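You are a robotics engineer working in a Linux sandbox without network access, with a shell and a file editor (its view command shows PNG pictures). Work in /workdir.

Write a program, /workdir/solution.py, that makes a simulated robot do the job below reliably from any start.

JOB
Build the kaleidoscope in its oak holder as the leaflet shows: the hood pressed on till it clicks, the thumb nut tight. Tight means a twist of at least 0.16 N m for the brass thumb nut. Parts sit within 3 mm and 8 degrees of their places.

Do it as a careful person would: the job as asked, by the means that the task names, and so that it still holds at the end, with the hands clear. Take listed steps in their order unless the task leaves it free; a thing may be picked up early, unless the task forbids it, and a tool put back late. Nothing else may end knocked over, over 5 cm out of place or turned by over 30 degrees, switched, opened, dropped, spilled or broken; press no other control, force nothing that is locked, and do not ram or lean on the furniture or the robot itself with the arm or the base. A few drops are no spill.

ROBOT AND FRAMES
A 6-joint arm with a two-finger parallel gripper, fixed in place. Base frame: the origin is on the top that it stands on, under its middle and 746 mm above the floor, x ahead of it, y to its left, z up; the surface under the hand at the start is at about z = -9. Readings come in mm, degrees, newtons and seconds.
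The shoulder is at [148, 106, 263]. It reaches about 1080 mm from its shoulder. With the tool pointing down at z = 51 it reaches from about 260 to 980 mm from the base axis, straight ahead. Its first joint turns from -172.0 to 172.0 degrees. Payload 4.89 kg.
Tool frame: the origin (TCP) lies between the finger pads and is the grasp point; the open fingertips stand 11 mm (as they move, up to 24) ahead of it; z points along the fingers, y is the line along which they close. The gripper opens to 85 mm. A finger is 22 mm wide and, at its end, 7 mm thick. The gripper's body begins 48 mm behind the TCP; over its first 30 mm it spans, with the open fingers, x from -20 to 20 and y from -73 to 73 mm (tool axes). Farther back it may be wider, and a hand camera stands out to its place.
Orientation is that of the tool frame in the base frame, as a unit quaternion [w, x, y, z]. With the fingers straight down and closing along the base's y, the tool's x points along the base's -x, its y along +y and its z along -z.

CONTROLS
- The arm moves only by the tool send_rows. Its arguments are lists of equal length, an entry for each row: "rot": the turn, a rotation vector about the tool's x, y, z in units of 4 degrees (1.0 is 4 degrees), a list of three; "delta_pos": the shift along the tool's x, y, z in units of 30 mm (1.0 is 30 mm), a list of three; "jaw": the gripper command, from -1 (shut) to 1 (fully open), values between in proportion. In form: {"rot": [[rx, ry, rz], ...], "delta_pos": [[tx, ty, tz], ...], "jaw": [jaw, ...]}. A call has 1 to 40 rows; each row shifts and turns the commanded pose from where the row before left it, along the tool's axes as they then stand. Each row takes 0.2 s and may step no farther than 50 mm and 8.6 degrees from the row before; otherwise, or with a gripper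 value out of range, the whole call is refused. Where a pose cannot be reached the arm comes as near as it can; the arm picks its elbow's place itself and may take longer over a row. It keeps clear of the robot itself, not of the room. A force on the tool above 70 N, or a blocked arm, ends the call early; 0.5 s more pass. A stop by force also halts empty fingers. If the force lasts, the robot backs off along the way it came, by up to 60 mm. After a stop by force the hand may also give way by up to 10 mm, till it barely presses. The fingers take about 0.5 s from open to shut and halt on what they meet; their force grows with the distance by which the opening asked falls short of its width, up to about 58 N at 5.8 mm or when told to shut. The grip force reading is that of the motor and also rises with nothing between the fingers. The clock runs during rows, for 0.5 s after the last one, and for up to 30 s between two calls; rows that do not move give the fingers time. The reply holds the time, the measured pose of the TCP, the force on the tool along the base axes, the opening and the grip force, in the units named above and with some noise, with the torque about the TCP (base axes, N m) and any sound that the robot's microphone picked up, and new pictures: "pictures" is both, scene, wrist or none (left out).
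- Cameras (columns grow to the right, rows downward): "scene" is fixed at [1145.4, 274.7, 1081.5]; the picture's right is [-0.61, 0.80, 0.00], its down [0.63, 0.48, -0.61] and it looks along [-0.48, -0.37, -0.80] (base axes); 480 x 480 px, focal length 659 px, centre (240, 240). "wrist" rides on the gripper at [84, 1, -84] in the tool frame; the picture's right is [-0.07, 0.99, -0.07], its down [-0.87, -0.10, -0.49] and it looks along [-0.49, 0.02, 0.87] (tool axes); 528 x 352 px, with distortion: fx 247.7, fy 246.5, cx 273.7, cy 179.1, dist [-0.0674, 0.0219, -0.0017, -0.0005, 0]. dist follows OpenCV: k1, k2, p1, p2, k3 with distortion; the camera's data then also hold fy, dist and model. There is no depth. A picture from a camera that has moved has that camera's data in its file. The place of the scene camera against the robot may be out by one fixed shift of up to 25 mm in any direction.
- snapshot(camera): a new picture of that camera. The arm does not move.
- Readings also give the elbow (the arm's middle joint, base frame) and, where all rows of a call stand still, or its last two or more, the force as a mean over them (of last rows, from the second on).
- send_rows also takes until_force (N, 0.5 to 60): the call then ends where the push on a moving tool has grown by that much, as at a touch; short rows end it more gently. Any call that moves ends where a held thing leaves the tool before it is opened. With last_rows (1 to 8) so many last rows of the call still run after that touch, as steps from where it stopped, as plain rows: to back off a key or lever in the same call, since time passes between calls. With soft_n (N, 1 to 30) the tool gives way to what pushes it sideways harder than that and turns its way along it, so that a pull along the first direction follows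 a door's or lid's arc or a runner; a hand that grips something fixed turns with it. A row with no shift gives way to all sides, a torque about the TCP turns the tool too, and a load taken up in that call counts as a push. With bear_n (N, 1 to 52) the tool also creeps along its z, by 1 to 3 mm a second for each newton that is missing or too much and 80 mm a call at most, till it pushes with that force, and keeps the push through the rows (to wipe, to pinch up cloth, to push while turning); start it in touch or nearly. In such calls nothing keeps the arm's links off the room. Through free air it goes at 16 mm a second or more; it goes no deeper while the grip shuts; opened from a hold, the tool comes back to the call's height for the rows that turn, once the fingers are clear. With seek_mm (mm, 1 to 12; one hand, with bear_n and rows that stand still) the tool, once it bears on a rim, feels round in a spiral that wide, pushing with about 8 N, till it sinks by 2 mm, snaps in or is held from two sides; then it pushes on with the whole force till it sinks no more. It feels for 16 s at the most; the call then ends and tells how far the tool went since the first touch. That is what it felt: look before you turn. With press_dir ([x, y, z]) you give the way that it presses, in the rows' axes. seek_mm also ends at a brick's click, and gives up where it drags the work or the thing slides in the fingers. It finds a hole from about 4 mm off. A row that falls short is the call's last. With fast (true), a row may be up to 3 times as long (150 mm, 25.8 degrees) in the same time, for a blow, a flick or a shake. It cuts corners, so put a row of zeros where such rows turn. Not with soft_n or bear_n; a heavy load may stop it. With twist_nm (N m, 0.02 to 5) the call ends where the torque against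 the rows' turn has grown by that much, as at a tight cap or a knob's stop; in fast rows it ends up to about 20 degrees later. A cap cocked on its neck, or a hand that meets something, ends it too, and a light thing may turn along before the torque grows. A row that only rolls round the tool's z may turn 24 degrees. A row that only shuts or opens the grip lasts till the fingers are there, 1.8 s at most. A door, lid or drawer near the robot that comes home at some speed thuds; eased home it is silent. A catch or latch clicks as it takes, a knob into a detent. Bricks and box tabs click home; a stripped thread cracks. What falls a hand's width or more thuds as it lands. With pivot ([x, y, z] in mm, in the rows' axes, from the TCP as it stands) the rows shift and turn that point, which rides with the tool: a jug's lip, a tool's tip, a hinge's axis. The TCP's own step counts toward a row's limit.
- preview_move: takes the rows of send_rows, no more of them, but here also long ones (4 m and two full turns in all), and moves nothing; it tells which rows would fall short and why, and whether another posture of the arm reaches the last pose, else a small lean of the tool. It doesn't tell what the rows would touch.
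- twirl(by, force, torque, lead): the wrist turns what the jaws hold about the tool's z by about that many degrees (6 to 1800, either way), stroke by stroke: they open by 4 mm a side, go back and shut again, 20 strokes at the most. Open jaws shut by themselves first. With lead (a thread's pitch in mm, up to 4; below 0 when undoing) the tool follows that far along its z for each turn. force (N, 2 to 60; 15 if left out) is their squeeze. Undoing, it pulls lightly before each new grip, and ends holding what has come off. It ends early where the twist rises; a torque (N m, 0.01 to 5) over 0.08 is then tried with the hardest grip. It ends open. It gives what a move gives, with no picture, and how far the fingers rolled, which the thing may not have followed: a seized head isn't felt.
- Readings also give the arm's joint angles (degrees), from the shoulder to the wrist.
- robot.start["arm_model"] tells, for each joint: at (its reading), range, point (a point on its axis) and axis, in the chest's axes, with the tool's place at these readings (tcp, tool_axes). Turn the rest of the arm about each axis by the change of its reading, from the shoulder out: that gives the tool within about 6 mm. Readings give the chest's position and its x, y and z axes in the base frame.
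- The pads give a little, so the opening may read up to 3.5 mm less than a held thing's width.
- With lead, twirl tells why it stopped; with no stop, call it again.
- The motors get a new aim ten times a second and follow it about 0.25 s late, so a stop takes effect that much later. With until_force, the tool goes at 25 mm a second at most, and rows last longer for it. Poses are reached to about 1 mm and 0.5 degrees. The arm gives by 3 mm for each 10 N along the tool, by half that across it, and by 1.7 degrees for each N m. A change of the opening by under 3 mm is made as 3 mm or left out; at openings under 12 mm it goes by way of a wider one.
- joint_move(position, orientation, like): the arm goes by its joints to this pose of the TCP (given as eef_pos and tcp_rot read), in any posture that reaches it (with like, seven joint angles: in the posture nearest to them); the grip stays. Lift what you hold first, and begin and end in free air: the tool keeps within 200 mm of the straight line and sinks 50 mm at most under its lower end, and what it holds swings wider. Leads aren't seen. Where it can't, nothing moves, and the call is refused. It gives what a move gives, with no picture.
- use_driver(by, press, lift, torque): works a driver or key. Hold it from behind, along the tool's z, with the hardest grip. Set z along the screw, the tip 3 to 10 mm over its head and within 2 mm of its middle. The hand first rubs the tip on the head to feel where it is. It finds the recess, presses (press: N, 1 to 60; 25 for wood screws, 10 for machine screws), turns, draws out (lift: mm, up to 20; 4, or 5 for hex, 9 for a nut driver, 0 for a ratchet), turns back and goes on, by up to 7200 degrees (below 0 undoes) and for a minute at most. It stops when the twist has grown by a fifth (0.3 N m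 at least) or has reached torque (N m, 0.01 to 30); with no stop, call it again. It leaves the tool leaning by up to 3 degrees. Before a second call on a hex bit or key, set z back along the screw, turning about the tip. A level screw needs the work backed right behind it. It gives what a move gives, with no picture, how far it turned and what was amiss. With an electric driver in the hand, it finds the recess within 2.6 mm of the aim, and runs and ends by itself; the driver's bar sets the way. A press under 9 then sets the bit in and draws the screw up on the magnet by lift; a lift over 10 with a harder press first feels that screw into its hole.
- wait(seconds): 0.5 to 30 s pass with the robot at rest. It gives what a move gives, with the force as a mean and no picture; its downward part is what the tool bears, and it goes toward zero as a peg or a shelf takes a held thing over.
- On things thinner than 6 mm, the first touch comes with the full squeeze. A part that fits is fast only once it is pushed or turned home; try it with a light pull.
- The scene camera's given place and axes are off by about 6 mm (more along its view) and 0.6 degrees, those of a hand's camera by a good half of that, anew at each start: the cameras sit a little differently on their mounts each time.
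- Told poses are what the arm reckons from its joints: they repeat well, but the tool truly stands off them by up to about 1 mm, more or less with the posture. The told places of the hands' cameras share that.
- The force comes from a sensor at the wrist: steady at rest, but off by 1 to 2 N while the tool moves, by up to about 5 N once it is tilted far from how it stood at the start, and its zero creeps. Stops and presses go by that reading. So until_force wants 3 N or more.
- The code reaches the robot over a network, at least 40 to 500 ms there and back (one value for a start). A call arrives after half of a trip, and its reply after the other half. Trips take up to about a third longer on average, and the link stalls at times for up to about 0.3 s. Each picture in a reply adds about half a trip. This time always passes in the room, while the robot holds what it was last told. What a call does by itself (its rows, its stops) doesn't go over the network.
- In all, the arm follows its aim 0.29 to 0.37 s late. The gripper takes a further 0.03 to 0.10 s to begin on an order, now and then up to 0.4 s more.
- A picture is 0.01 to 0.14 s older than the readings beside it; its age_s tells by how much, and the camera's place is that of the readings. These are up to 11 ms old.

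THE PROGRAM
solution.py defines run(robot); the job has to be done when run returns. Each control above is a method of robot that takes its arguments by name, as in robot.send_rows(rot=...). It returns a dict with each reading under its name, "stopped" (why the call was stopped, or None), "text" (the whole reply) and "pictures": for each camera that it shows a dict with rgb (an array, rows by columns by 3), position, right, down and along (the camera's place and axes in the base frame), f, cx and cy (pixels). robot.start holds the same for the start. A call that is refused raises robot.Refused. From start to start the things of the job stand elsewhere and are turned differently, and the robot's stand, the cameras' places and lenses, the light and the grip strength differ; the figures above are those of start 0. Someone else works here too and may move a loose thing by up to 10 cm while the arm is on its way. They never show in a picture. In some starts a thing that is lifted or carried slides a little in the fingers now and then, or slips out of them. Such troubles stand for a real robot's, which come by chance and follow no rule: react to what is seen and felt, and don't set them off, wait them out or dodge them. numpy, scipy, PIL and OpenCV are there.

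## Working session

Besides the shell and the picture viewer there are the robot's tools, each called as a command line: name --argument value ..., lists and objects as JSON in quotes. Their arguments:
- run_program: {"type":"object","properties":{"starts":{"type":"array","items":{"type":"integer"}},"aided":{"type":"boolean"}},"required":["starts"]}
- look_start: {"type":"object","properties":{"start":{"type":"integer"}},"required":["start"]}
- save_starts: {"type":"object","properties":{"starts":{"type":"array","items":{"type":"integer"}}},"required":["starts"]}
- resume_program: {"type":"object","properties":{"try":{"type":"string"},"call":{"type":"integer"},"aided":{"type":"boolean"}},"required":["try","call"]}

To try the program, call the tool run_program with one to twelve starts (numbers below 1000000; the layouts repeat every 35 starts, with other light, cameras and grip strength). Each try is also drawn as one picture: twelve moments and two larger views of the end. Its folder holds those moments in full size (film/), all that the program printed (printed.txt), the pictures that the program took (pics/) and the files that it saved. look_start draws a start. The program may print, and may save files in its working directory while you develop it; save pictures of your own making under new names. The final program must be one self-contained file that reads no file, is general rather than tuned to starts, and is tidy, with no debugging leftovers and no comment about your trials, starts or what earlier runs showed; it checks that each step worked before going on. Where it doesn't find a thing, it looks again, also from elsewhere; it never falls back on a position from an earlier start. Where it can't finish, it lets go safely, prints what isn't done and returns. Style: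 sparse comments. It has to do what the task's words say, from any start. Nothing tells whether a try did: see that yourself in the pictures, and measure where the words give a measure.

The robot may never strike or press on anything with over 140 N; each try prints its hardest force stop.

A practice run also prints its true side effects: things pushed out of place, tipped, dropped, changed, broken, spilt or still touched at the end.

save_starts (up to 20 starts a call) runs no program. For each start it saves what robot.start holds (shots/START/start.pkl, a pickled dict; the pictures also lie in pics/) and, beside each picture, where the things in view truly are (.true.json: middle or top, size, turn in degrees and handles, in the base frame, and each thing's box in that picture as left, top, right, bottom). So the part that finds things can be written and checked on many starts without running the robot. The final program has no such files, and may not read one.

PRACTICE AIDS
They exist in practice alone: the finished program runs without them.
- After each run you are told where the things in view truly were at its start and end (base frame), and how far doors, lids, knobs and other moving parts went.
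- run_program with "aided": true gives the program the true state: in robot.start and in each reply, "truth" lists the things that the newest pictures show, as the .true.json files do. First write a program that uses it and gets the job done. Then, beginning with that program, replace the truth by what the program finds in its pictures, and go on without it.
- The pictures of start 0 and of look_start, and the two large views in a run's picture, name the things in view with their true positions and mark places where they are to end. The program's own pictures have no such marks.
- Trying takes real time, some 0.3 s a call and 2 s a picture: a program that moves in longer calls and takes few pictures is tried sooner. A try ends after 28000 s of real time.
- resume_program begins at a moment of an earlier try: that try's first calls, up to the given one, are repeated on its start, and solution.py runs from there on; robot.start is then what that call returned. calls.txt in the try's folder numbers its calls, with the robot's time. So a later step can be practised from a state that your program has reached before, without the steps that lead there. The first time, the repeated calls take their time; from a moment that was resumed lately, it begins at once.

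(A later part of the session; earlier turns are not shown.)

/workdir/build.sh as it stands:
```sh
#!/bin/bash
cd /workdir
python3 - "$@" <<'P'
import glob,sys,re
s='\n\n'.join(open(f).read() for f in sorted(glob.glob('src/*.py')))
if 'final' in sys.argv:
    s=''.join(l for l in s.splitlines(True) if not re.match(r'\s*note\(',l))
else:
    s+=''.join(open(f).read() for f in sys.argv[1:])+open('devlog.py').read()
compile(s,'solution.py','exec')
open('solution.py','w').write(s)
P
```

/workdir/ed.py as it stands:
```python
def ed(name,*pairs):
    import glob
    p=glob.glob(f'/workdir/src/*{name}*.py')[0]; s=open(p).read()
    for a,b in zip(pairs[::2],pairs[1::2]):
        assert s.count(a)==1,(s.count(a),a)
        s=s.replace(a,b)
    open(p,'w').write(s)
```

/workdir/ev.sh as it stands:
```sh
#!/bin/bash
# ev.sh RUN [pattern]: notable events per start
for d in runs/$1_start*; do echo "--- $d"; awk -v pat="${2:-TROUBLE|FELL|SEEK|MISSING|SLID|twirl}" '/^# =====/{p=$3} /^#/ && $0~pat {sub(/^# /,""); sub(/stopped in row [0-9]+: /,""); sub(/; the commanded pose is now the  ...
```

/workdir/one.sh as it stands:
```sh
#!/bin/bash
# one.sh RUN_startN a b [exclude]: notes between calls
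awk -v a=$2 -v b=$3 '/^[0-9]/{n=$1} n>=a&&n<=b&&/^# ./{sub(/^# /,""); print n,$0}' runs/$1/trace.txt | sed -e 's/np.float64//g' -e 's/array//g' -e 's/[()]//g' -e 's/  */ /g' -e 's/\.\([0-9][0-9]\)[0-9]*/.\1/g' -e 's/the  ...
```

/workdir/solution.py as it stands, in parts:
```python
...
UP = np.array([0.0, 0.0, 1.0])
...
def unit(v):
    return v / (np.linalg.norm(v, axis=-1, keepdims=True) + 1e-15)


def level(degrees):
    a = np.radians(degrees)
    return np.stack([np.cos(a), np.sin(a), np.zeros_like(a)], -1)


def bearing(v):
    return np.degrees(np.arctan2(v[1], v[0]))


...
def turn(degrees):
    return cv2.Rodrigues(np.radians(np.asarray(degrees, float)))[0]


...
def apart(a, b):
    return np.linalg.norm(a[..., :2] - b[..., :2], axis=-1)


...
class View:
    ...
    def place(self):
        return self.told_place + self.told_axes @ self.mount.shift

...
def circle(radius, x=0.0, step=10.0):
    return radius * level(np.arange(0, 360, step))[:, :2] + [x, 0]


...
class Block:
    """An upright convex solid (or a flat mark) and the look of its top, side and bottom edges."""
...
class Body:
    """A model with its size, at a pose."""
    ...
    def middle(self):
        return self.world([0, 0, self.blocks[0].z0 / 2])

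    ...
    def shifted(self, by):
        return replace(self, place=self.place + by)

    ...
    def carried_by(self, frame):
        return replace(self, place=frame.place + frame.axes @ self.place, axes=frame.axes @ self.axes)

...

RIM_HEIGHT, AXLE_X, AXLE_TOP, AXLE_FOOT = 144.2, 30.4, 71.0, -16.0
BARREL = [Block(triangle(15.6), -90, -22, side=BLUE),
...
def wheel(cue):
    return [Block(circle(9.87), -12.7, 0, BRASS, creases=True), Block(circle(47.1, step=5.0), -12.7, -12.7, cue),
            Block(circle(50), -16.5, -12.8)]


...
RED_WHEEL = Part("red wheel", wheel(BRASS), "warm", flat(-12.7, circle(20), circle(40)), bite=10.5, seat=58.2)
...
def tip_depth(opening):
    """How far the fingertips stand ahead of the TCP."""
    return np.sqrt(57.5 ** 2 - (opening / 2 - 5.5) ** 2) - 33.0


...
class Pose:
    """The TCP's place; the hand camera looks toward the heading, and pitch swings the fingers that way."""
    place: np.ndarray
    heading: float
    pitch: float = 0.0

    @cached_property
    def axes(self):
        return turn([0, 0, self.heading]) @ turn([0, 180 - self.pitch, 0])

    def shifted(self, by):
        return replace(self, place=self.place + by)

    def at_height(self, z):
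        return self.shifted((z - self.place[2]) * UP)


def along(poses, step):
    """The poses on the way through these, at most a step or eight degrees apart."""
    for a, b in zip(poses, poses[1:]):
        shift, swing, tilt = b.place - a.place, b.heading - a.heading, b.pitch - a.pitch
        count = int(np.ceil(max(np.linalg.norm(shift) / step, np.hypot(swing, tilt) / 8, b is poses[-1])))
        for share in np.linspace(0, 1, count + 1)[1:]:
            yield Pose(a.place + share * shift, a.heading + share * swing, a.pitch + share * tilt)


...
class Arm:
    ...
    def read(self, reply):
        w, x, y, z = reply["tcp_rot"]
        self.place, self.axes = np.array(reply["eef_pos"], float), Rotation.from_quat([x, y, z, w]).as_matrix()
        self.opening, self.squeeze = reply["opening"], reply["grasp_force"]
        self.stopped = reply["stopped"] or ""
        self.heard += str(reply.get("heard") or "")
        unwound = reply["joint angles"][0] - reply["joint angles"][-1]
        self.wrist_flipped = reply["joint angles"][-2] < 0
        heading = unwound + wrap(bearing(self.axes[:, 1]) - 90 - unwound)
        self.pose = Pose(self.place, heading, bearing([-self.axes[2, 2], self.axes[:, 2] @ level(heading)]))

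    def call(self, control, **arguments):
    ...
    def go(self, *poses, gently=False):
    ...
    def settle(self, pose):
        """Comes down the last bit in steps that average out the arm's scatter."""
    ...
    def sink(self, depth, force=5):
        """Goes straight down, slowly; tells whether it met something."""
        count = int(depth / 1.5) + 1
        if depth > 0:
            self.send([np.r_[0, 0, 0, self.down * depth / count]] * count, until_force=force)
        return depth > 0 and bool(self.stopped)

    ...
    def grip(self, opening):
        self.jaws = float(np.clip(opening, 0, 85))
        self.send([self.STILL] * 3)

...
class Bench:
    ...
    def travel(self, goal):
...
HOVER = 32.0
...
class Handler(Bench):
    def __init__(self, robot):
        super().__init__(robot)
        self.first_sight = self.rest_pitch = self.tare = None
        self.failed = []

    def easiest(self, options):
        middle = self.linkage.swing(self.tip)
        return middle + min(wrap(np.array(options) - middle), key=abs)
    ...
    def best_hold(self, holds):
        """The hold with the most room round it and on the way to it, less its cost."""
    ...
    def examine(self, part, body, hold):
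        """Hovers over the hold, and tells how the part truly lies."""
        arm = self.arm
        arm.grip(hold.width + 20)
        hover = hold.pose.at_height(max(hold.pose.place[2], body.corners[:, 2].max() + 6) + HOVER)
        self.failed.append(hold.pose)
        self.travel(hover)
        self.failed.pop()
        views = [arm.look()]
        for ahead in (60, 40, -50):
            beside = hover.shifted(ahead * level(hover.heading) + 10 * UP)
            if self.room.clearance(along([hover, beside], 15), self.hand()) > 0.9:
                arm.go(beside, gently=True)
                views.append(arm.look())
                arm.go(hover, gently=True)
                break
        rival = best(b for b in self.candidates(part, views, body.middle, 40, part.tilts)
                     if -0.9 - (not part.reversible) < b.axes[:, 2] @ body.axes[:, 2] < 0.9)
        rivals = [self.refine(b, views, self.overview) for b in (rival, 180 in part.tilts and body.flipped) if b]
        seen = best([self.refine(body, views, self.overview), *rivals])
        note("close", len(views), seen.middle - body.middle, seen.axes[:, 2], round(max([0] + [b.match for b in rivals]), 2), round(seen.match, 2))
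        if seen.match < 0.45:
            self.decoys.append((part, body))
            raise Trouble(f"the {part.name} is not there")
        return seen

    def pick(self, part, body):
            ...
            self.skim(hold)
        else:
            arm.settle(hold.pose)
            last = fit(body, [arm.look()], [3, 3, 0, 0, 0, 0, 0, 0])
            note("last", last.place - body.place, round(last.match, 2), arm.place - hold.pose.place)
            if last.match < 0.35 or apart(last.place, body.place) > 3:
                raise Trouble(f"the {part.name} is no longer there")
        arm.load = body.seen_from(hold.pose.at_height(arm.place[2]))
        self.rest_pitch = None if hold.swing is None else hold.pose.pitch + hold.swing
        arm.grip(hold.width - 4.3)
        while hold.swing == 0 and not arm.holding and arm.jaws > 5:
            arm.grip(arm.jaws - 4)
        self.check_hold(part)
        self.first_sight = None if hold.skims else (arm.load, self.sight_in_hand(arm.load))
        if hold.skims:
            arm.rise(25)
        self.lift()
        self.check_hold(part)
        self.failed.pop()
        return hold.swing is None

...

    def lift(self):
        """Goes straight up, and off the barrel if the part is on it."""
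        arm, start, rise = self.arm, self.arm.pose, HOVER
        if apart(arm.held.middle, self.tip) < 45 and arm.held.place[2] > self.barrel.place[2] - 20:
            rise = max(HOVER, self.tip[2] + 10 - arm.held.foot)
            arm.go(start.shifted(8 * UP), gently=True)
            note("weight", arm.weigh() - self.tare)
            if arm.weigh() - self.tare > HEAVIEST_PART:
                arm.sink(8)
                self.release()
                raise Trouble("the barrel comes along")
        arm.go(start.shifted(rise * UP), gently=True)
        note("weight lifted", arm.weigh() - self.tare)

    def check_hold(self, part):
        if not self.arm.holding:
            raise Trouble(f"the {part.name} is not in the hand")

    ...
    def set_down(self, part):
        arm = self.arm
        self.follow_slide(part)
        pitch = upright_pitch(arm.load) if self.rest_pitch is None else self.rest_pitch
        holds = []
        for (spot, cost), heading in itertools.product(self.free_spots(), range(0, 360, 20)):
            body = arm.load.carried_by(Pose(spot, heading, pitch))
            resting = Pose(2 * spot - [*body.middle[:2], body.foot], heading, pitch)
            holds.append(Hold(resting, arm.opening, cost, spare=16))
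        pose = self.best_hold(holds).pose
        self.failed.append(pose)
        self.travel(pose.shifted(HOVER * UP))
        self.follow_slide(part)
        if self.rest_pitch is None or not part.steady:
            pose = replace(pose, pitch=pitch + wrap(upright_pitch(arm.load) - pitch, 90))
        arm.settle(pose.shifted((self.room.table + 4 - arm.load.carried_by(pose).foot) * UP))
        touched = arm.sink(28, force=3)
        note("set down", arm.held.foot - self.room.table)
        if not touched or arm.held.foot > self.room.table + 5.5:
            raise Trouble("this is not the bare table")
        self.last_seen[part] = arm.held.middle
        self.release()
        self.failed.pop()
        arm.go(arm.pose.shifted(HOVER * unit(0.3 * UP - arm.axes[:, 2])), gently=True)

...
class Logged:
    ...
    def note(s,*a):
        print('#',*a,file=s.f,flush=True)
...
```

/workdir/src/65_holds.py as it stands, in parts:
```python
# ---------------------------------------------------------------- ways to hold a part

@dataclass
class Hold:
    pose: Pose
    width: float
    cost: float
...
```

run_program --starts '[257,258,259,260,261,262,263,264,265,266,267,268]'

```text
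start 257: the program ran to its end; ended at 2126 s after 1020 calls; force stops 0; side effects: none; picture: runs/047_start257/film.png
truly, at the start (base frame, mm): mirror prism middle [575.0, -347.0, 65.0], turned 3.0 degrees; long brass sleeve middle [578.0, -398.0, 11.0], turned 115.0 degrees; blue glass wheel middle [338.0, -321.0, 3.0], turned -87.0 degrees; black spacer middle [449.0, -201.0, 0.0], turned -49.0 degrees; red glass wheel middle [460.0, -83.0, 3.0], turned -8.0 degrees; brass end hood middle [835.0, -208.0, 6.0], turned 171.0 degrees; brass thumb nut middle [513.0, -403.0, 2.0], turned -52.0 degrees; kaleidoscope barrel middle [533.0, -263.0, 108.0], turned 178.0 degrees; kaleidoscope leaflet middle [522.0, -539.0, 119.0], turned 178.0 degrees
truly, at the end (base frame, mm): blue glass wheel middle [531.0, -289.0, 164.0], turned -108.0 degrees; black spacer middle [531.0, -289.0, 177.0], turned 168.0 degrees; red glass wheel middle [629.0, -406.0, 3.0], turned -168.0 degrees; brass end hood middle [539.0, -264.0, 142.0], turned 57.0 degrees; brass thumb nut middle [513.0, -403.0, 2.0], turned -52.0 degrees; kaleidoscope leaflet middle [522.0, -539.0, 119.0], turned 178.0 degrees; kaleidoscope barrel middle [533.0, -262.0, 108.0], turned 177.0 degrees; grinder coolant bottle middle [801.0, -358.0, 63.0], turned 119.0 degrees; copper patina bottle middle [667.0, -117.0, 63.0], turned 17.0 degrees
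With the sleeve: stopped in row 9: the held thing left the tool; the commanded pose is now the measured one.
With the spacer: the spacer is no longer there.
With the red wheel: stopped in row 18: the held thing left the tool; the commanded pose is now the measured one.
With the red wheel: the red wheel is not in the hand.
With the red wheel: the red wheel is not in the hand.
With the red wheel: the red wheel is not in the hand.
With the red wheel: the red wheel is not in the hand.
With the red wheel: the red wheel is not in the hand.
With the red wheel: the red wheel is not in the hand.
With the red wheel: the red wheel is not in the hand.
With the red wheel: the red wheel is not in the hand.
With the red wheel: the red wheel is not in the hand.
With the red wheel: the red wheel is not in the hand.
With the red wheel: the red wheel is not in the hand.
With the red wheel: the red wheel is not in the hand.
With the red wheel: the red wheel is not in the hand.
With the red wheel: the red wheel is not in the hand.
With the red wheel: the red wheel is not in the hand.
With the red wheel: the red wheel is not in the hand.
With the red wheel: the red wheel is not in the hand.
With the red wheel: the red wheel is not in the hand.
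With the red wheel: the red wheel is not in the hand.
Stopped: the red wheel could not be fitted. Not done: red wheel, thumb nut

start 258: the program ran to its end; ended at 1773 s after 687 calls; force stops 0; side effects: none; picture: runs/047_start258/film.png
truly, at the start (base frame, mm): mirror prism middle [876.0, -354.0, 67.0], turned 139.0 degrees; long brass sleeve middle [975.0, -295.0, 10.0], turned 9.0 degrees; blue glass wheel middle [823.0, -194.0, 2.0], turned 106.0 degrees; black spacer middle [755.0, -442.0, -2.0], turned -136.0 degrees; red glass wheel middle [524.0, -386.0, 2.0], turned 120.0 degrees; brass end hood middle [622.0, -156.0, 4.0], turned 38.0 degrees; brass thumb nut middle [645.0, -311.0, 1.0], turned 173.0 degrees; rose window leaflet middle [152.0, -612.0, 122.0], turned 175.0 degrees; yellow glass petal middle [345.0, -452.0, 3.0], turned 175.0 degrees; pink glass lozenge middle [329.0, -353.0, 2.0], turned 152.0 degrees; rose frame middle [145.0, -355.0, 3.0], turned 137.0 degrees
truly, at the end (base frame, mm): blue glass wheel middle [719.0, -391.0, 171.0], turned 41.0 degrees; red glass wheel middle [719.0, -392.0, 198.0], turned 85.0 degrees; brass end hood middle [728.0, -365.0, 149.0], turned 54.0 degrees; brass thumb nut middle [719.0, -393.0, 215.0], turned 164.0 degrees; kaleidoscope barrel middle [722.0, -361.0, 113.0], turned 174.0 degrees; kaleidoscope leaflet middle [631.0, -670.0, 122.0], turned 174.0 degrees; grinder coolant bottle middle [919.0, -489.0, 66.0], turned -139.0 degrees; pink glass lozenge middle [422.0, -430.0, 2.0], turned 166.0 degrees; purple glass petal middle [444.0, -327.0, 3.0], turned 130.0 degrees
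With the hood: stopped in row 6: the held thing left the tool; the commanded pose is now the measured one.
The kaleidoscope is built.

start 259: the program ran to its end; ended at 1344 s after 618 calls; force stops 0; side effects: none; picture: runs/047_start259/film.png
truly, at the start (base frame, mm): mirror prism middle [876.0, -190.0, 66.0], turned -29.0 degrees; long brass sleeve middle [704.0, -185.0, 8.0], turned 128.0 degrees; blue glass wheel middle [369.0, -307.0, 0.0], turned -127.0 degrees; black spacer middle [688.0, -253.0, -4.0], turned -101.0 degrees; red glass wheel middle [556.0, -21.0, 0.0], turned -141.0 degrees; brass end hood middle [752.0, -294.0, 3.0], turned 78.0 degrees; brass thumb nut middle [775.0, -209.0, -1.0], turned -173.0 degrees; grinder coolant bottle middle [402.0, -134.0, 65.0], turned 93.0 degrees; kaleidoscope barrel middle [571.0, -240.0, 112.0], turned -173.0 degrees; purple glass petal middle [272.0, -306.0, 2.0], turned -159.0 degrees; orange glass petal middle [273.0, -170.0, 2.0], turned -164.0 degrees; pink glass lozenge middle [250.0, -367.0, 2.0], turned -165.0 degrees; teal glass lozenge middle [185.0, -228.0, 2.0], turned 160.0 degrees; pink glass lozenge middle [155.0, -302.0, 2.0], turned 128.0 degrees; water cup middle [322.0, -6.0, 49.0], turned 30.0 degrees; yellow glass petal middle [160.0, -443.0, 2.0], turned 174.0 degrees
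truly, at the end (base frame, mm): blue glass wheel middle [573.0, -269.0, 173.0], turned -150.0 degrees; red glass wheel middle [573.0, -269.0, 200.0], turned 153.0 degrees; brass end hood middle [577.0, -240.0, 149.0], turned 67.0 degrees; brass thumb nut middle [574.0, -269.0, 218.0], turned -8.0 degrees; kaleidoscope barrel middle [570.0, -240.0, 112.0], turned -173.0 degrees; kaleidoscope leaflet middle [588.0, -572.0, 124.0], turned -173.0 degrees; grinder coolant bottle middle [402.0, -134.0, 65.0], turned 93.0 degrees; purple glass petal middle [272.0, -306.0, 2.0], turned -159.0 degrees
The kaleidoscope is built.

start 260: the program ran to its end; ended at 1221 s after 483 calls; force stops 0; side effects: none; picture: runs/047_start260/film.png
truly, at the start (base frame, mm): mirror prism middle [386.0, -767.0, 63.0], turned -17.0 degrees; long brass sleeve middle [267.0, -792.0, 9.0], turned -85.0 degrees; blue glass wheel middle [229.0, -433.0, 2.0], turned 61.0 degrees; black spacer middle [488.0, -486.0, -2.0], turned -52.0 degrees; red glass wheel middle [80.0, -603.0, 2.0], turned -42.0 degrees; brass end hood middle [450.0, -611.0, 4.0], turned -77.0 degrees; brass thumb nut middle [516.0, -700.0, 1.0], turned -77.0 degrees; kaleidoscope leaflet middle [65.0, -884.0, 122.0], turned 141.0 degrees; pink glass lozenge middle [-2.0, -559.0, 4.0], turned -172.0 degrees; purple glass petal middle [30.0, -476.0, 5.0], turned 99.0 degrees; yellow glass petal middle [-114.0, -440.0, 5.0], turned 132.0 degrees
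truly, at the end (base frame, mm): blue glass wheel middle [279.0, -679.0, 160.0], turned 23.0 degrees; red glass wheel middle [279.0, -680.0, 185.0], turned -65.0 degrees; brass end hood middle [292.0, -653.0, 139.0], turned -98.0 degrees; brass thumb nut middle [279.0, -680.0, 201.0], turned 152.0 degrees; kaleidoscope barrel middle [299.0, -655.0, 105.0], turned 141.0 degrees; kaleidoscope leaflet middle [65.0, -884.0, 122.0], turned 141.0 degrees; pink glass lozenge middle [-2.0, -559.0, 4.0], turned -172.0 degrees; purple glass petal middle [30.0, -476.0, 5.0], turned 99.0 degrees
The kaleidoscope is built.

start 261: the program ran to its end; ended at 1169 s after 586 calls; force stops 0; side effects: none; picture: runs/047_start261/film.png
truly, at the start (base frame, mm): mirror prism middle [698.0, -388.0, 59.0], turned -97.0 degrees; long brass sleeve middle [583.0, -253.0, 9.0], turned -28.0 degrees; blue glass wheel middle [470.0, -189.0, 2.0], turned 70.0 degrees; black spacer middle [721.0, -271.0, -1.0], turned -93.0 degrees; red glass wheel middle [404.0, -397.0, 2.0], turned -26.0 degrees; brass end hood middle [825.0, -377.0, 5.0], turned -37.0 degrees; brass thumb nut middle [489.0, -410.0, 1.0], turned 141.0 degrees; kaleidoscope barrel middle [573.0, -342.0, 98.0], turned 174.0 degrees; purple glass petal middle [312.0, -348.0, 4.0], turned -143.0 degrees; orange glass petal middle [297.0, -243.0, 4.0], turned -175.0 degrees; yellow glass petal middle [251.0, -389.0, 4.0], turned 123.0 degrees; pink glass lozenge middle [225.0, -313.0, 5.0], turned -169.0 degrees; teal glass lozenge middle [213.0, -205.0, 5.0], turned 158.0 degrees; pink glass lozenge middle [242.0, -456.0, 5.0], turned -148.0 degrees
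truly, at the end (base frame, mm): blue glass wheel middle [570.0, -374.0, 149.0], turned -74.0 degrees; red glass wheel middle [570.0, -375.0, 173.0], turned -64.0 degrees; brass end hood middle [566.0, -347.0, 130.0], turned -66.0 degrees; brass thumb nut middle [569.0, -375.0, 188.0], turned 1.0 degrees; kaleidoscope barrel middle [573.0, -345.0, 99.0], turned 174.0 degrees; kaleidoscope leaflet middle [541.0, -640.0, 113.0], turned 174.0 degrees; purple glass petal middle [312.0, -348.0, 4.0], turned -143.0 degrees; yellow glass petal middle [251.0, -389.0, 4.0], turned 123.0 degrees; pink glass lozenge middle [242.0, -456.0, 5.0], turned -148.0 degrees; orange glass petal middle [297.0, -243.0, 4.0], turned -175.0 degrees
With the blue wheel: stopped in row 19: the held thing left the tool; the commanded pose is now the measured one.
The kaleidoscope is built.

start 262: the program ran to its end; ended at 1119 s after 528 calls; force stops 0; side effects: none; picture: runs/047_start262/film.png
truly, at the start (base frame, mm): mirror prism middle [875.0, -276.0, 56.0], turned -14.0 degrees; long brass sleeve middle [842.0, -153.0, 8.0], turned -134.0 degrees; blue glass wheel middle [498.0, -252.0, 1.0], turned -72.0 degrees; black spacer middle [777.0, -221.0, -2.0], turned 114.0 degrees; red glass wheel middle [525.0, -393.0, 1.0], turned 153.0 degrees; brass end hood middle [787.0, -306.0, 4.0], turned -141.0 degrees; brass thumb nut middle [707.0, -240.0, 1.0], turned 12.0 degrees; rose window leaflet middle [132.0, -563.0, 116.0], turned 177.0 degrees; pink glass lozenge middle [342.0, -438.0, 4.0], turned -155.0 degrees; yellow glass petal middle [287.0, -422.0, 4.0], turned 165.0 degrees; pink glass lozenge middle [321.0, -321.0, 4.0], turned 166.0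 degrees
truly, at the end (base frame, mm): blue glass wheel middle [671.0, -340.0, 143.0], turned -116.0 degrees; red glass wheel middle [671.0, -341.0, 166.0], turned 120.0 degrees; brass end hood middle [672.0, -304.0, 126.0], turned 177.0 degrees; brass thumb nut middle [670.0, -341.0, 181.0], turned -174.0 degrees; kaleidoscope barrel middle [672.0, -311.0, 95.0], turned 177.0 degrees; kaleidoscope leaflet middle [765.0, -574.0, 116.0], turned -180.0 degrees; purple glass petal middle [394.0, -263.0, 4.0], turned -146.0 degrees; pink glass lozenge middle [342.0, -438.0, 4.0], turned -155.0 degrees
The kaleidoscope is built.

start 263: the program ran to its end; ended at 1153 s after 480 calls; force stops 0; side effects: none; picture: runs/047_start263/film.png
truly, at the start (base frame, mm): mirror prism middle [645.0, -367.0, 63.0], turned -17.0 degrees; long brass sleeve middle [562.0, -365.0, 13.0], turned -89.0 degrees; blue glass wheel middle [508.0, -86.0, 6.0], turned 97.0 degrees; black spacer middle [683.0, -334.0, 2.0], turned 12.0 degrees; red glass wheel middle [408.0, -309.0, 6.0], turned -10.0 degrees; brass end hood middle [654.0, -137.0, 8.0], turned -74.0 degrees; brass thumb nut middle [835.0, -332.0, 5.0], turned -141.0 degrees
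truly, at the end (base frame, mm): blue glass wheel middle [612.0, -265.0, 154.0], turned 41.0 degrees; red glass wheel middle [612.0, -265.0, 177.0], turned -37.0 degrees; brass end hood middle [610.0, -228.0, 135.0], turned -176.0 degrees; brass thumb nut middle [612.0, -266.0, 192.0], turned 178.0 degrees; kaleidoscope barrel middle [610.0, -236.0, 103.0], turned -176.0 degrees; kaleidoscope leaflet middle [641.0, -522.0, 135.0], turned -176.0 degrees; purple glass petal middle [336.0, -264.0, 8.0], turned 152.0 degrees; pink glass lozenge middle [301.0, -358.0, 8.0], turned -155.0 degrees
The kaleidoscope is built.

start 264: the program ran to its end; ended at 1346 s after 599 calls; force stops 0; side effects: none; picture: runs/047_start264/film.png
truly, at the start (base frame, mm): mirror prism middle [826.0, -159.0, 67.0], turned -116.0 degrees; long brass sleeve middle [976.0, -300.0, 9.0], turned 154.0 degrees; blue glass wheel middle [569.0, -308.0, 1.0], turned 104.0 degrees; black spacer middle [834.0, -318.0, -3.0], turned -146.0 degrees; red glass wheel middle [491.0, -118.0, 1.0], turned -51.0 degrees; brass end hood middle [698.0, -66.0, 4.0], turned -117.0 degrees; brass thumb nut middle [882.0, -292.0, 0.0], turned 89.0 degrees; pink glass lozenge middle [436.0, -348.0, 3.0], turned 141.0 degrees; kaleidoscope barrel middle [722.0, -261.0, 113.0], turned -177.0 degrees; purple glass petal middle [428.0, -262.0, 3.0], turned -150.0 degrees; kaleidoscope leaflet middle [666.0, -551.0, 127.0], turned 178.0 degrees; yellow glass petal middle [319.0, -425.0, 3.0], turned 177.0 degrees; pink glass lozenge middle [313.0, -281.0, 3.0], turned 170.0 degrees; orange glass petal middle [361.0, -167.0, 3.0], turned -178.0 degrees; teal glass lozenge middle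 [303.0, -184.0, 3.0], turned -177.0 degrees; grinder coolant bottle middle [345.0, -50.0, 65.0], turned -111.0 degrees
truly, at the end (base frame, mm): blue glass wheel middle [724.0, -292.0, 173.0], turned 63.0 degrees; red glass wheel middle [724.0, -292.0, 200.0], turned -94.0 degrees; brass end hood middle [721.0, -252.0, 150.0], turned -177.0 degrees; brass thumb nut middle [724.0, -292.0, 218.0], turned 57.0 degrees; kaleidoscope barrel middle [722.0, -262.0, 113.0], turned -177.0 degrees; kaleidoscope leaflet middle [666.0, -551.0, 127.0], turned 178.0 degrees; pink glass lozenge middle [436.0, -348.0, 3.0], turned 141.0 degrees; purple glass petal middle [428.0, -262.0, 3.0], turned -150.0 degrees
The kaleidoscope is built.

start 265: the program ran to its end; ended at 1122 s after 561 calls; force stops 0; side effects: none; picture: runs/047_start265/film.png
truly, at the start (base frame, mm): mirror prism middle [448.0, -925.0, 69.0], turned -3.0 degrees; long brass sleeve middle [243.0, -757.0, 14.0], turned -25.0 degrees; blue glass wheel middle [381.0, -537.0, 6.0], turned 115.0 degrees; black spacer middle [87.0, -559.0, 2.0], turned -44.0 degrees; red glass wheel middle [284.0, -408.0, 6.0], turned 123.0 degrees; brass end hood middle [137.0, -756.0, 8.0], turned -58.0 degrees; brass thumb nut middle [558.0, -631.0, 5.0], turned -117.0 degrees; kaleidoscope barrel middle [253.0, -653.0, 113.0], turned 137.0 degrees; purple glass petal middle [33.0, -458.0, 8.0], turned 159.0 degrees; pink glass lozenge middle [-39.0, -521.0, 9.0], turned -179.0 degrees; grinder coolant bottle middle [-136.0, -581.0, 73.0], turned 117.0 degrees; orange glass petal middle [131.0, -344.0, 8.0], turned 135.0 degrees; pink glass lozenge middle [-37.0, -424.0, 9.0],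 turned 89.0 degrees
truly, at the end (base frame, mm): blue glass wheel middle [228.0, -679.0, 169.0], turned 57.0 degrees; red glass wheel middle [227.0, -680.0, 196.0], turned 70.0 degrees; brass end hood middle [243.0, -653.0, 148.0], turned -103.0 degrees; brass thumb nut middle [227.0, -680.0, 212.0], turned 92.0 degrees; kaleidoscope barrel middle [250.0, -655.0, 113.0], turned 137.0 degrees; kaleidoscope leaflet middle [22.0, -900.0, 133.0], turned 138.0 degrees; water cup middle [443.0, -739.0, 56.0], turned -6.0 degrees; grinder coolant bottle middle [-136.0, -581.0, 73.0], turned 117.0 degrees; pink glass lozenge middle [-39.0, -521.0, 9.0], turned -179.0 degrees; purple glass petal middle [33.0, -458.0, 8.0], turned 159.0 degrees
With the blue wheel: the blue wheel is not there.
The kaleidoscope is built.

start 266: the program ran to its end; ended at 1537 s after 669 calls; force stops 0; side effects: none; picture: runs/047_start266/film.png
truly, at the start (base frame, mm): mirror prism middle [235.0, -844.0, 59.0], turned 105.0 degrees; long brass sleeve middle [328.0, -901.0, 13.0], turned -32.0 degrees; blue glass wheel middle [209.0, -510.0, 7.0], turned -135.0 degrees; black spacer middle [466.0, -804.0, 3.0], turned 60.0 degrees; red glass wheel middle [364.0, -598.0, 7.0], turned -77.0 degrees; brass end hood middle [134.0, -686.0, 9.0], turned -119.0 degrees; brass thumb nut middle [204.0, -776.0, 6.0], turned -56.0 degrees
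truly, at the end (base frame, mm): red glass wheel middle [208.0, -697.0, 165.0], turned -139.0 degrees; brass end hood middle [234.0, -673.0, 125.0], turned 132.0 degrees; brass thumb nut middle [208.0, -697.0, 178.0], turned -121.0 degrees; kaleidoscope barrel middle [228.0, -679.0, 95.0], turned 132.0 degrees; kaleidoscope leaflet middle [-9.0, -826.0, 118.0], turned 130.0 degrees; pink glass lozenge middle [-71.0, -559.0, 9.0], turned 79.0 degrees; purple glass petal middle [39.0, -468.0, 9.0], turned 164.0 degrees
With the sleeve: the sleeve is not there.
The kaleidoscope is built.

start 267: the program ran to its end; ended at 1343 s after 630 calls; force stops 0; side effects: none; picture: runs/047_start267/film.png
truly, at the start (base frame, mm): mirror prism middle [270.0, -552.0, 67.0], turned -68.0 degrees; long brass sleeve middle [517.0, -654.0, 9.0], turned 165.0 degrees; blue glass wheel middle [185.0, -442.0, 1.0], turned -148.0 degrees; black spacer middle [235.0, -754.0, -3.0], turned -19.0 degrees; red glass wheel middle [356.0, -601.0, 1.0], turned -35.0 degrees; brass end hood middle [384.0, -848.0, 3.0], turned -25.0 degrees; brass thumb nut middle [322.0, -813.0, 0.0], turned -179.0 degrees; water cup middle [84.0, -580.0, 49.0], turned -108.0 degrees; purple glass petal middle [43.0, -499.0, 2.0], turned 161.0 degrees; orange glass petal middle [104.0, -381.0, 2.0], turned 142.0 degrees; kaleidoscope barrel middle [249.0, -678.0, 112.0], turned 135.0 degrees; teal glass lozenge middle [45.0, -350.0, 2.0], turned 130.0 degrees; pink glass lozenge middle [-61.0, -411.0, 2.0], turned 155.0 degrees; pink glass lozenge middle [-64.0, -564.0, 2.0], turned 124.0 degrees
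truly, at the end (base frame, mm): blue glass wheel middle [224.0, -702.0, 171.0], turned 166.0 degrees; red glass wheel middle [223.0, -703.0, 199.0], turned -96.0 degrees; brass end hood middle [249.0, -687.0, 149.0], turned 15.0 degrees; brass thumb nut middle [223.0, -703.0, 216.0], turned 64.0 degrees; kaleidoscope barrel middle [246.0, -680.0, 113.0], turned 135.0 degrees; kaleidoscope leaflet middle [17.0, -821.0, 125.0], turned 140.0 degrees; water cup middle [84.0, -580.0, 49.0], turned -108.0 degrees; purple glass petal middle [43.0, -499.0, 2.0], turned 161.0 degrees; pink glass lozenge middle [-64.0, -564.0, 2.0], turned 124.0 degrees
The kaleidoscope is built.

start 268: the program ran to its end; ended at 1180 s after 541 calls; force stops 0; side effects: none; picture: runs/047_start268/film.png
truly, at the start (base frame, mm): mirror prism middle [858.0, -308.0, 66.0], turned -96.0 degrees; long brass sleeve middle [934.0, -162.0, 13.0], turned 137.0 degrees; blue glass wheel middle [621.0, -3.0, 5.0], turned -48.0 degrees; black spacer middle [854.0, -135.0, 1.0], turned -95.0 degrees; red glass wheel middle [651.0, -306.0, 5.0], turned 16.0 degrees; brass end hood middle [981.0, -252.0, 7.0], turned 98.0 degrees; brass thumb nut middle [829.0, 60.0, 4.0], turned -88.0 degrees; copper patina bottle middle [438.0, -25.0, 64.0], turned 175.0 degrees; orange glass petal middle [523.0, -109.0, 6.0], turned -168.0 degrees; teal glass lozenge middle [417.0, -97.0, 6.0], turned -157.0 degrees; purple glass petal middle [552.0, -198.0, 6.0], turned -146.0 degrees; pink glass lozenge middle [487.0, -229.0, 6.0], turned -169.0 degrees; pink glass lozenge middle [545.0, -275.0, 6.0], turned 164.0 degrees; kaleidoscope barrel middle [785.0, -184.0, 109.0],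 turned -176.0 degrees; yellow glass petal middle [433.0, -351.0, 6.0], turned -134.0 degrees; rose frame middle [278.0, -273.0, 7.0], turned -163.0 degrees
truly, at the end (base frame, mm): blue glass wheel middle [788.0, -215.0, 164.0], turned -117.0 degrees; red glass wheel middle [788.0, -216.0, 190.0], turned -25.0 degrees; brass end hood middle [780.0, -190.0, 143.0], turned -55.0 degrees; brass thumb nut middle [788.0, -216.0, 206.0], turned -178.0 degrees; kaleidoscope barrel middle [785.0, -187.0, 109.0], turned -175.0 degrees; kaleidoscope leaflet middle [809.0, -489.0, 132.0], turned -176.0 degrees; pink glass lozenge middle [545.0, -275.0, 6.0], turned 164.0 degrees; purple glass petal middle [552.0, -198.0, 6.0], turned -146.0 degrees; pink glass lozenge middle [487.0, -229.0, 6.0], turned -169.0 degrees; grinder coolant bottle middle [1083.0, -333.0, 64.0], turned 131.0 degrees; orange glass petal middle [523.0, -109.0, 6.0], turned -168.0 degrees
The kaleidoscope is built.
```

```bash
cd /workdir; ./ev.sh 047 'TROUBLE|RSS' | grep -v 'not in the hand' | cut -c1-120; ./one.sh 047_start257 0 1100 'doubt|route|weight' | grep -A22 'red.*left the tool\|TROUBLE stopped in row 18' | cut -c1-150 | head -30
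```

```text
--- runs/047_start257
198 sleeve TROUBLE the held thing left the tool [ 574.7 -388.2  275.5]
335 spacer TROUBLE the spacer is no longer there [ 448.3 -200.5   20.4]
434 red TROUBLE the held thing left the tool [ 564.2 -349.4  274.4]
1020 red RSS 321 cpu 214
--- runs/047_start258
130 hood TROUBLE the held thing left the tool [ 618.5 -142.1  213. ]
687 thumb RSS 328 cpu 152
--- runs/047_start259
618 thumb RSS 328 cpu 118
--- runs/047_start260
483 thumb RSS 326 cpu 101
--- runs/047_start261
308 blue TROUBLE the held thing left the tool [ 596.7 -429.6  256.7]
586 thumb RSS 328 cpu 119
--- runs/047_start262
528 thumb RSS 329 cpu 108
--- runs/047_start263
480 thumb RSS 324 cpu 100
--- runs/047_start264
599 thumb RSS 330 cpu 122
--- runs/047_start265
284 blue TROUBLE the blue wheel is not there [ 379.8 -537.6   58.2]
561 thumb RSS 329 cpu 110
--- runs/047_start266
235 sleeve TROUBLE the sleeve is not there [ 327.5 -900.1   76.4]
669 thumb RSS 329 cpu 127
--- runs/047_start267
630 thumb RSS 322 cpu 124
--- runs/047_start268
541 thumb RSS 328 cpu 111
434 TROUBLE stopped in row 18: the held thing left the tool [ 564.2 -349.4 274.4]
443 in place red wheel [ 2.77 3.56 12.15] 0.11
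449 in place red wheel [-0.16 7.32 11.25] 0.1
449 ===== red wheel
462 spot red wheel [ 628.19, -405.66, 14.51], 0.75, [0., 0., 1.]
474 spot red wheel [ 628.05, -405.36, 14.1 ], 0.81, [0., 0., 1.]
474 pose 0.96 [ 628., -405., 34.], -90, 0, None, 0.0
481 close 2 [ 0.08 -0.12 2.62] [0. 0. 1.] 0 0.6
481 pose 1.21 [ 628., -405., 37.], -90, 0, None, 0.0
488 last [-0.11 -0.05 0. ] 0.63 [ 0.07 0.68 -0.19]
489 TROUBLE the red wheel is not in the hand [ 628.6 -405.8 36.7]
491 ===== red wheel
504 spot red wheel [ 628.1 , -405.34, 13.81], 0.8, [0., 0., 1.]
504 pose 0.95 [ 628., -405., 34.], 0, 0, None, 0.0
511 close 2 [ 0.13 -0.3 2.83] [0. 0. 1.] 0 0.61
511 pose 1.2 [ 628., -406., 37.], 0, 0, None, 0.0
518 last [0.04 0.1 0. ] 0.63 [ 0.26 -0.56 0.48]
519 TROUBLE the red wheel is not in the hand [ 628.6 -406. 36.4]
521 ===== red wheel
534 spot red wheel [ 628.12, -405.45, 13.92], 0.8, [0., 0., 1.]
534 pose 0.91 [ 628., -405., 34.], -135, 0, None, 0.0
541 close 2 [-0.07 0.06 2.66] [0. 0. 1.] 0 0.6
541 pose 1.16 [ 628., -405., 37.], -135, 0, None, 0.0
```

View /workdir/runs/047_start257/film.png

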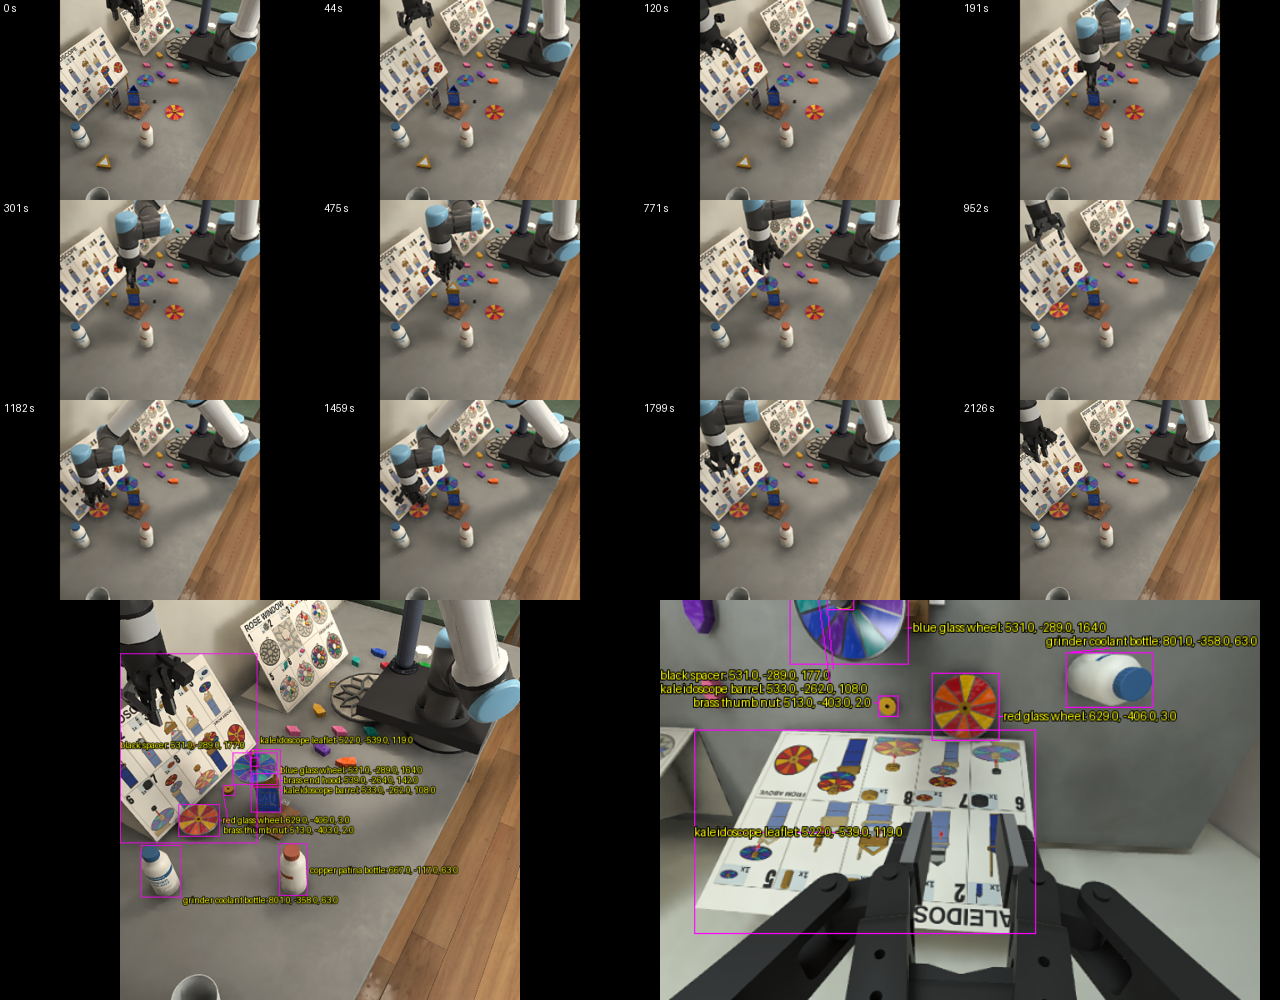

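```bash
cd /workdir && ./build.sh final && cp solution.py final_047.py && rm -rf src_v3 && cp -r src src_v3 && python3 - <<'P'
from ed import ed
ed('arm','''    """The TCP's place; the hand camera looks toward the heading, and pitch swings the fingers that way."""
''','''    """The TCP's place; the hand camera looks toward the heading, pitch swings the fingers that way, lean sideways."""
''','''    pitch: float = 0.0

    @cached_property
    def axes(self):
        return turn([0, 0, self.heading]) @ turn([0, 180 - self.pitch, 0])
''','''    pitch: float = 0.0
    lean: float = 0.0

    @property
    def angles(self):
        return np.array([self.heading, self.pitch, self.lean], float)

    @cached_property
    def axes(self):
        return turn([0, 0, self.heading]) @ turn([self.lean, 0, 0]) @ turn([0, 180 - self.pitch, 0])
''','''        shift, swing, tilt = b.place - a.place, b.heading - a.heading, b.pitch - a.pitch
        count = int(np.ceil(max(np.linalg.norm(shift) / step, np.hypot(swing, tilt) / 8, b is poses[-1])))
''','''        shift, turns, widest = b.place - a.place, b.angles - a.angles, 6 if a.lean or b.lean else 8
        count = int(np.ceil(max(np.linalg.norm(shift) / step, np.linalg.norm(turns) / widest, b is poses[-1])))
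''','''a.heading + share * swing, a.pitch + share * tilt)''','''*(a.angles + share * turns))''',
'''        self.pose = Pose(self.place, heading, bearing([-self.axes[2, 2], self.axes[:, 2] @ level(heading)]))
''','''        pitch, lean = bearing(-self.axes[2, [2, 0]]), np.degrees(np.arcsin(self.axes[2, 1]))
        self.pose = Pose(self.place, heading, pitch, lean if abs(lean) > 3 else 0.0)
''')
open('src/65_holds.py','a').write('''

def leaning_height(opening):
    """How high the TCP of the leaning hand is when its lower finger meets the table."""
    return level(LEAN) @ [tip_depth(opening), opening / 2 + 7, 0]


def rim_holds(body, table):
    """Places beside an upturned wheel from which the leaning hand can slip a finger under its rim."""
    for heading, side in itertools.product(range(0, 360, 15), (1, -1)):
        beside = body.middle - (WHEEL_RADIUS * body.scale[0] + 39) * level(heading + 90 * side)
        yield Hold(Pose(beside, heading, 0, side * LEAN).at_height(table + leaning_height(30) + 1.5), 30, 0, spare=0)


def held_by_rim(body, side):
    """The wheel in the tool frame, its hub toward the lower finger."""
    width, _, height = body.scale
    return replace(body, place=np.array([0, -14.6 * side * height, 18 + WHEEL_RADIUS * width]),
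                   axes=turn([90 * side, 0, 0]))
''')
ed('holds','''ways to hold a part

''','''ways to hold a part

LEAN = 50.0


''')
ed('kit','RIM_HEIGHT, AXLE_X, AXLE_TOP, AXLE_FOOT = 144.2, 30.4, 71.0, -16.0','RIM_HEIGHT, AXLE_X, AXLE_TOP, AXLE_FOOT, WHEEL_RADIUS = 144.2, 30.4, 71.0, -16.0, 50.0','Block(circle(50), -16.5','Block(circle(WHEEL_RADIUS), -16.5')
ed('build','''        self.failed = []
        for _ in range(4):
            if part not in self.loose or apart(self.loose[part].middle, self.tip) > 50 * self.barrel.scale[0] + 50:
''','''        self.failed, overhang = [], WHEEL_RADIUS * self.barrel.scale[0]
        for _ in range(4):
            if part not in self.loose or apart(self.loose[part].middle, self.tip) > overhang + 50:
''')
ed('job','''        self.failed = []

    def easiest''','''        self.rest_lean = 0.0
        self.failed = []

    def easiest''',
'''        self.rest_pitch = None if hold.swing is None else hold.pose.pitch + hold.swing
''','''        self.rest_pitch, self.rest_lean = None if hold.swing is None else hold.pose.pitch + hold.swing, 0.0
''','''            arm.grip(arm.jaws - 4)
        self.check_hold(part)
''','''            arm.grip(arm.jaws - 4)
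        if part.is_wheel and not arm.holding and 15 < body.middle[2] - self.room.table < 45:
            self.take_by_rim(part, body)
            return False
        self.check_hold(part)
''','''    def lift(self):''','''    def take_by_rim(self, part, body):
        """Tips up a wheel that lies on its hub, with one finger under its rim, till the pads can close on it."""
        arm = self.arm
        arm.load = None
        hold = self.best_hold(rim_holds(body, self.room.table))
        self.failed.append(hold.pose)
        arm.grip(hold.width)
        self.travel(hold.pose.shifted(HOVER * UP))
        arm.settle(hold.pose.shifted(3 * UP))
        arm.sink(9, force=3)
        note("rim touch", arm.place[2] - hold.pose.place[2])
        inward, radius = unit(hold.pose.axes[:, 2] * [1, 1, 0]), WHEEL_RADIUS * body.scale[0]
        beside = hold.pose.at_height(arm.place[2] + 1.5)
        under = beside.shifted(40 * inward)
        arm.go(beside, under, under.shifted(radius * (0.52 * inward + 0.86 * UP)), gently=True)
        arm.load = held_by_rim(body, np.sign(hold.pose.lean))
        self.first_sight, self.rest_pitch, self.rest_lean = None, 0.0, -hold.pose.lean
        arm.grip(0)
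        self.check_hold(part)

    def lower_rim(self):
        """Eases down the wheel that rests on the table and the lower finger."""
        arm = self.arm
        drop = arm.place[2] - self.room.table - leaning_height(arm.opening) - 3
        arm.go(arm.pose.shifted(-drop * (UP + 0.4 * unit(arm.axes[:, 2] * [1, 1, 0]))), gently=True)

    def lift(self):''',
'''Pose(spot, heading, pitch))''','''Pose(spot, heading, pitch, self.rest_lean))''',
'''body.foot], heading, pitch)''','''body.foot], heading, pitch, self.rest_lean)''',
'''        if self.rest_pitch is None or not part.steady:''','''        if self.rest_pitch is None or not (part.steady or pose.lean):''',
'''        self.failed.pop()
        arm.go(arm.pose.shifted(HOVER * unit(''','''        self.failed.pop()
        if pose.lean:
            self.lower_rim()
        arm.go(arm.pose.shifted(HOVER * unit(''')
P
./build.sh && python3 - <<'P'
import solution as S, numpy as np
from scipy.spatial.transform import Rotation
for a in [(30,20,0),(30,-80,0),(-100,0,50),(10,-30,-40),(0,-94,0)]:
    A=S.Pose(np.zeros(3),*a).axes
    print(a, round(S.bearing(A[:,1])-90), round(S.bearing(-A[2,[2,0]])), round(np.degrees(np.arcsin(A[2,1]))))
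b=S.Body(S.RED_WHEEL.blocks,np.ones(3),np.array([0,0,25.]),np.eye(3))
for h in list(S.rim_holds(b,0))[:2]:
    inward=S.unit(h.pose.axes[:,2]*[1,1,0]); p=h.pose.shifted(40*inward+50*(.52*inward+.86*S.UP))
    w=S.held_by_rim(b,np.sign(h.pose.lean)).carried_by(p); print(h.pose.place,inward,w.place,w.axes[:,2],w.foot)
P
cat mkstate.py | head -40; python3 mkstate.py 047_start257 449
```

```text
(30, 20, 0) 30 20 0
(30, -80, 0) 30 -80 0
(-100, 0, 50) -100 0 50
(10, -30, -40) 10 -30 -40
(0, -94, 0) 0 -94 0
[-5.44967826e-15 -8.90000000e+01  3.35933354e+01] [ 1.59866286e-16  1.00000000e+00 -0.00000000e+00] [1.34290948e-14 1.97063230e+01 2.16995291e+01] [ 7.49879891e-33 -6.42787610e-01 -7.66044443e-01] -0.6344825490455683
[-5.44967826e-15  8.90000000e+01  3.35933354e+01] [ 1.59866286e-16 -1.00000000e+00 -0.00000000e+00] [ 1.34290948e-14 -1.97063230e+01  2.16995291e+01] [ 7.49879891e-33  6.42787610e-01 -7.66044443e-01] -0.6344825490455683
"""mkstate.py RUN n [expN.py]: builds a dev solution that goes on from the program's state at call n"""
import sys,pickle,base64,zlib,os,subprocess
run,n=sys.argv[1],int(sys.argv[2]); f=f'/workdir/tmp/state_{run}_{n}.pkl'
if not os.path.exists(f):
    from replay import *
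    B,G=replay(run,n); bd=lambda b:(b.scale,b.place,b.axes,b.match)
    S=dict(barrel=bd(B.barrel),holder=bd(B.holder),built=[p.name for p in B.built],loose={p.name:bd(b) for p,b in B.loose.items()},
      last={p.name:v for p,v in B.last_seen.items()},things={getattr(k,'name',k):v.astype('f4') for k,v in B.room.things.items()},
      table=B.room.table,home=B.room.home,mount=B.arm.mount.error,cruise=B.cruise,on_table=B.on_table)
    pickle.dump(S,open(f,'wb'))
open('/workdir/exp_state.py','w').write(f'''
def restore(robot):
    import pickle,base64,zlib
    S=pickle.loads(zlib.decompress(base64.b64decode({base64.b64encode(zlib.compress(open(f,'rb').read()))!r})))
    N={{p.name:p for p in ORDER}}; B=Builder(robot)
    B.barrel,B.holder=Body(BARREL,*S['barrel']),Body(HOLDER,*S['holder']); B.built=[N[k] for k in S['built']]
    B.loose={{N[k]:Body(N[k].blocks,*v) for k,v in S['loose'].items()}}; B.last_seen={{N[k]:v for k,v in S['last'].items()}}
    for k,v in S['things'].items(): B.room.put(N.get(k,k),v)
    B.room.table,B.room.home,B.cruise,B.on_table=S['table'],S['home'],S['cruise'],S['on_table']; B.arm.mount.set(S['mount'])
    B.arm.jaws=min(B.arm.opening,85)
    return B
def run(robot):
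    B=restore(robot); part=ORDER[len(B.built)]; B.let_go(part)
    try: B.add(part); print('added',part.name)
    except Trouble as t: print('FAILED',t)
''')
subprocess.run(['./build.sh','exp_state.py',*sys.argv[3:]])

s=open('solution.py').read().replace("for _ in range(20):\n            note(\"=====","for _ in range(10):\n            note(\"====="); open('solution.py','w').write(s)
```

resume_program --try "047_start257" --call 449

```text
start 257: the program ran to its end; ended at 2133 s after 561 calls; force stops 0; side effects: scope barrel tipped; scope ring on the floor; scope warm was dropped, not set down; scope barrel is out of what held it; picture: runs/048_start257/film.png
truly, at the start (base frame, mm): mirror prism middle [575.0, -347.0, 65.0], turned 3.0 degrees; long brass sleeve middle [578.0, -398.0, 11.0], turned 115.0 degrees; blue glass wheel middle [338.0, -321.0, 3.0], turned -87.0 degrees; black spacer middle [449.0, -201.0, 0.0], turned -49.0 degrees; red glass wheel middle [460.0, -83.0, 3.0], turned -8.0 degrees; brass end hood middle [835.0, -208.0, 6.0], turned 171.0 degrees; brass thumb nut middle [513.0, -403.0, 2.0], turned -52.0 degrees; kaleidoscope barrel middle [533.0, -263.0, 108.0], turned 178.0 degrees; kaleidoscope leaflet middle [522.0, -539.0, 119.0], turned 178.0 degrees
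truly, at the end (base frame, mm): long brass sleeve middle [469.0, -175.0, 28.0], turned -63.0 degrees; blue glass wheel middle [599.0, -134.0, 3.0], turned -61.0 degrees; red glass wheel middle [366.0, -342.0, 3.0], turned 54.0 degrees; brass end hood middle [452.0, -162.0, 10.0], turned 114.0 degrees; brass thumb nut middle [520.0, -435.0, 2.0], turned -46.0 degrees; pink glass lozenge middle [232.0, -376.0, 5.0], turned 178.0 degrees; purple glass petal middle [260.0, -271.0, 4.0], turned 164.0 degrees; pink glass lozenge middle [171.0, -255.0, 5.0], turned 177.0 degrees; yellow glass petal middle [113.0, -358.0, 4.0], turned 146.0 degrees; orange glass petal middle [279.0, -182.0, 4.0], turned -151.0 degrees; kaleidoscope barrel middle [419.0, -173.0, 14.0], turned 119.0 degrees; kaleidoscope leaflet middle [522.0, -539.0, 119.0], turned 178.0 degrees; teal glass lozenge middle [131.0, -173.0, 5.0], turned 172.0 degrees; rose window leaflet middle [-34.0, -517.0, 119.0], turned 178.0 degrees; rose frame middle [-24.0, -261.0, 4.0], turned 178.0 degrees
With the red wheel: stopped in row 4: the arm was blocked (forearm on something outside); the commanded pose is now the measured one.
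With the red wheel: stopped in row 4: the arm was blocked (forearm on something outside); the commanded pose is now the measured one.
While letting go of the red wheel: stopped in row 2: the force on the tool changed by as much as was asked; the commanded pose now lies on the row's line, as far along as the tool got.
While letting go of the red wheel: stopped in row 3: the force on the tool changed by as much as was asked; the commanded pose now lies on the row's line, as far along as the tool got.
While letting go of the red wheel: stopped in row 5: the force on the tool changed by as much as was asked; the commanded pose now lies on the row's line, as far along as the tool got.
While letting go of the red wheel: stopped in row 4: the held thing left the tool; the commanded pose is now the measured one.
FAILED the red wheel could not be fitted
```

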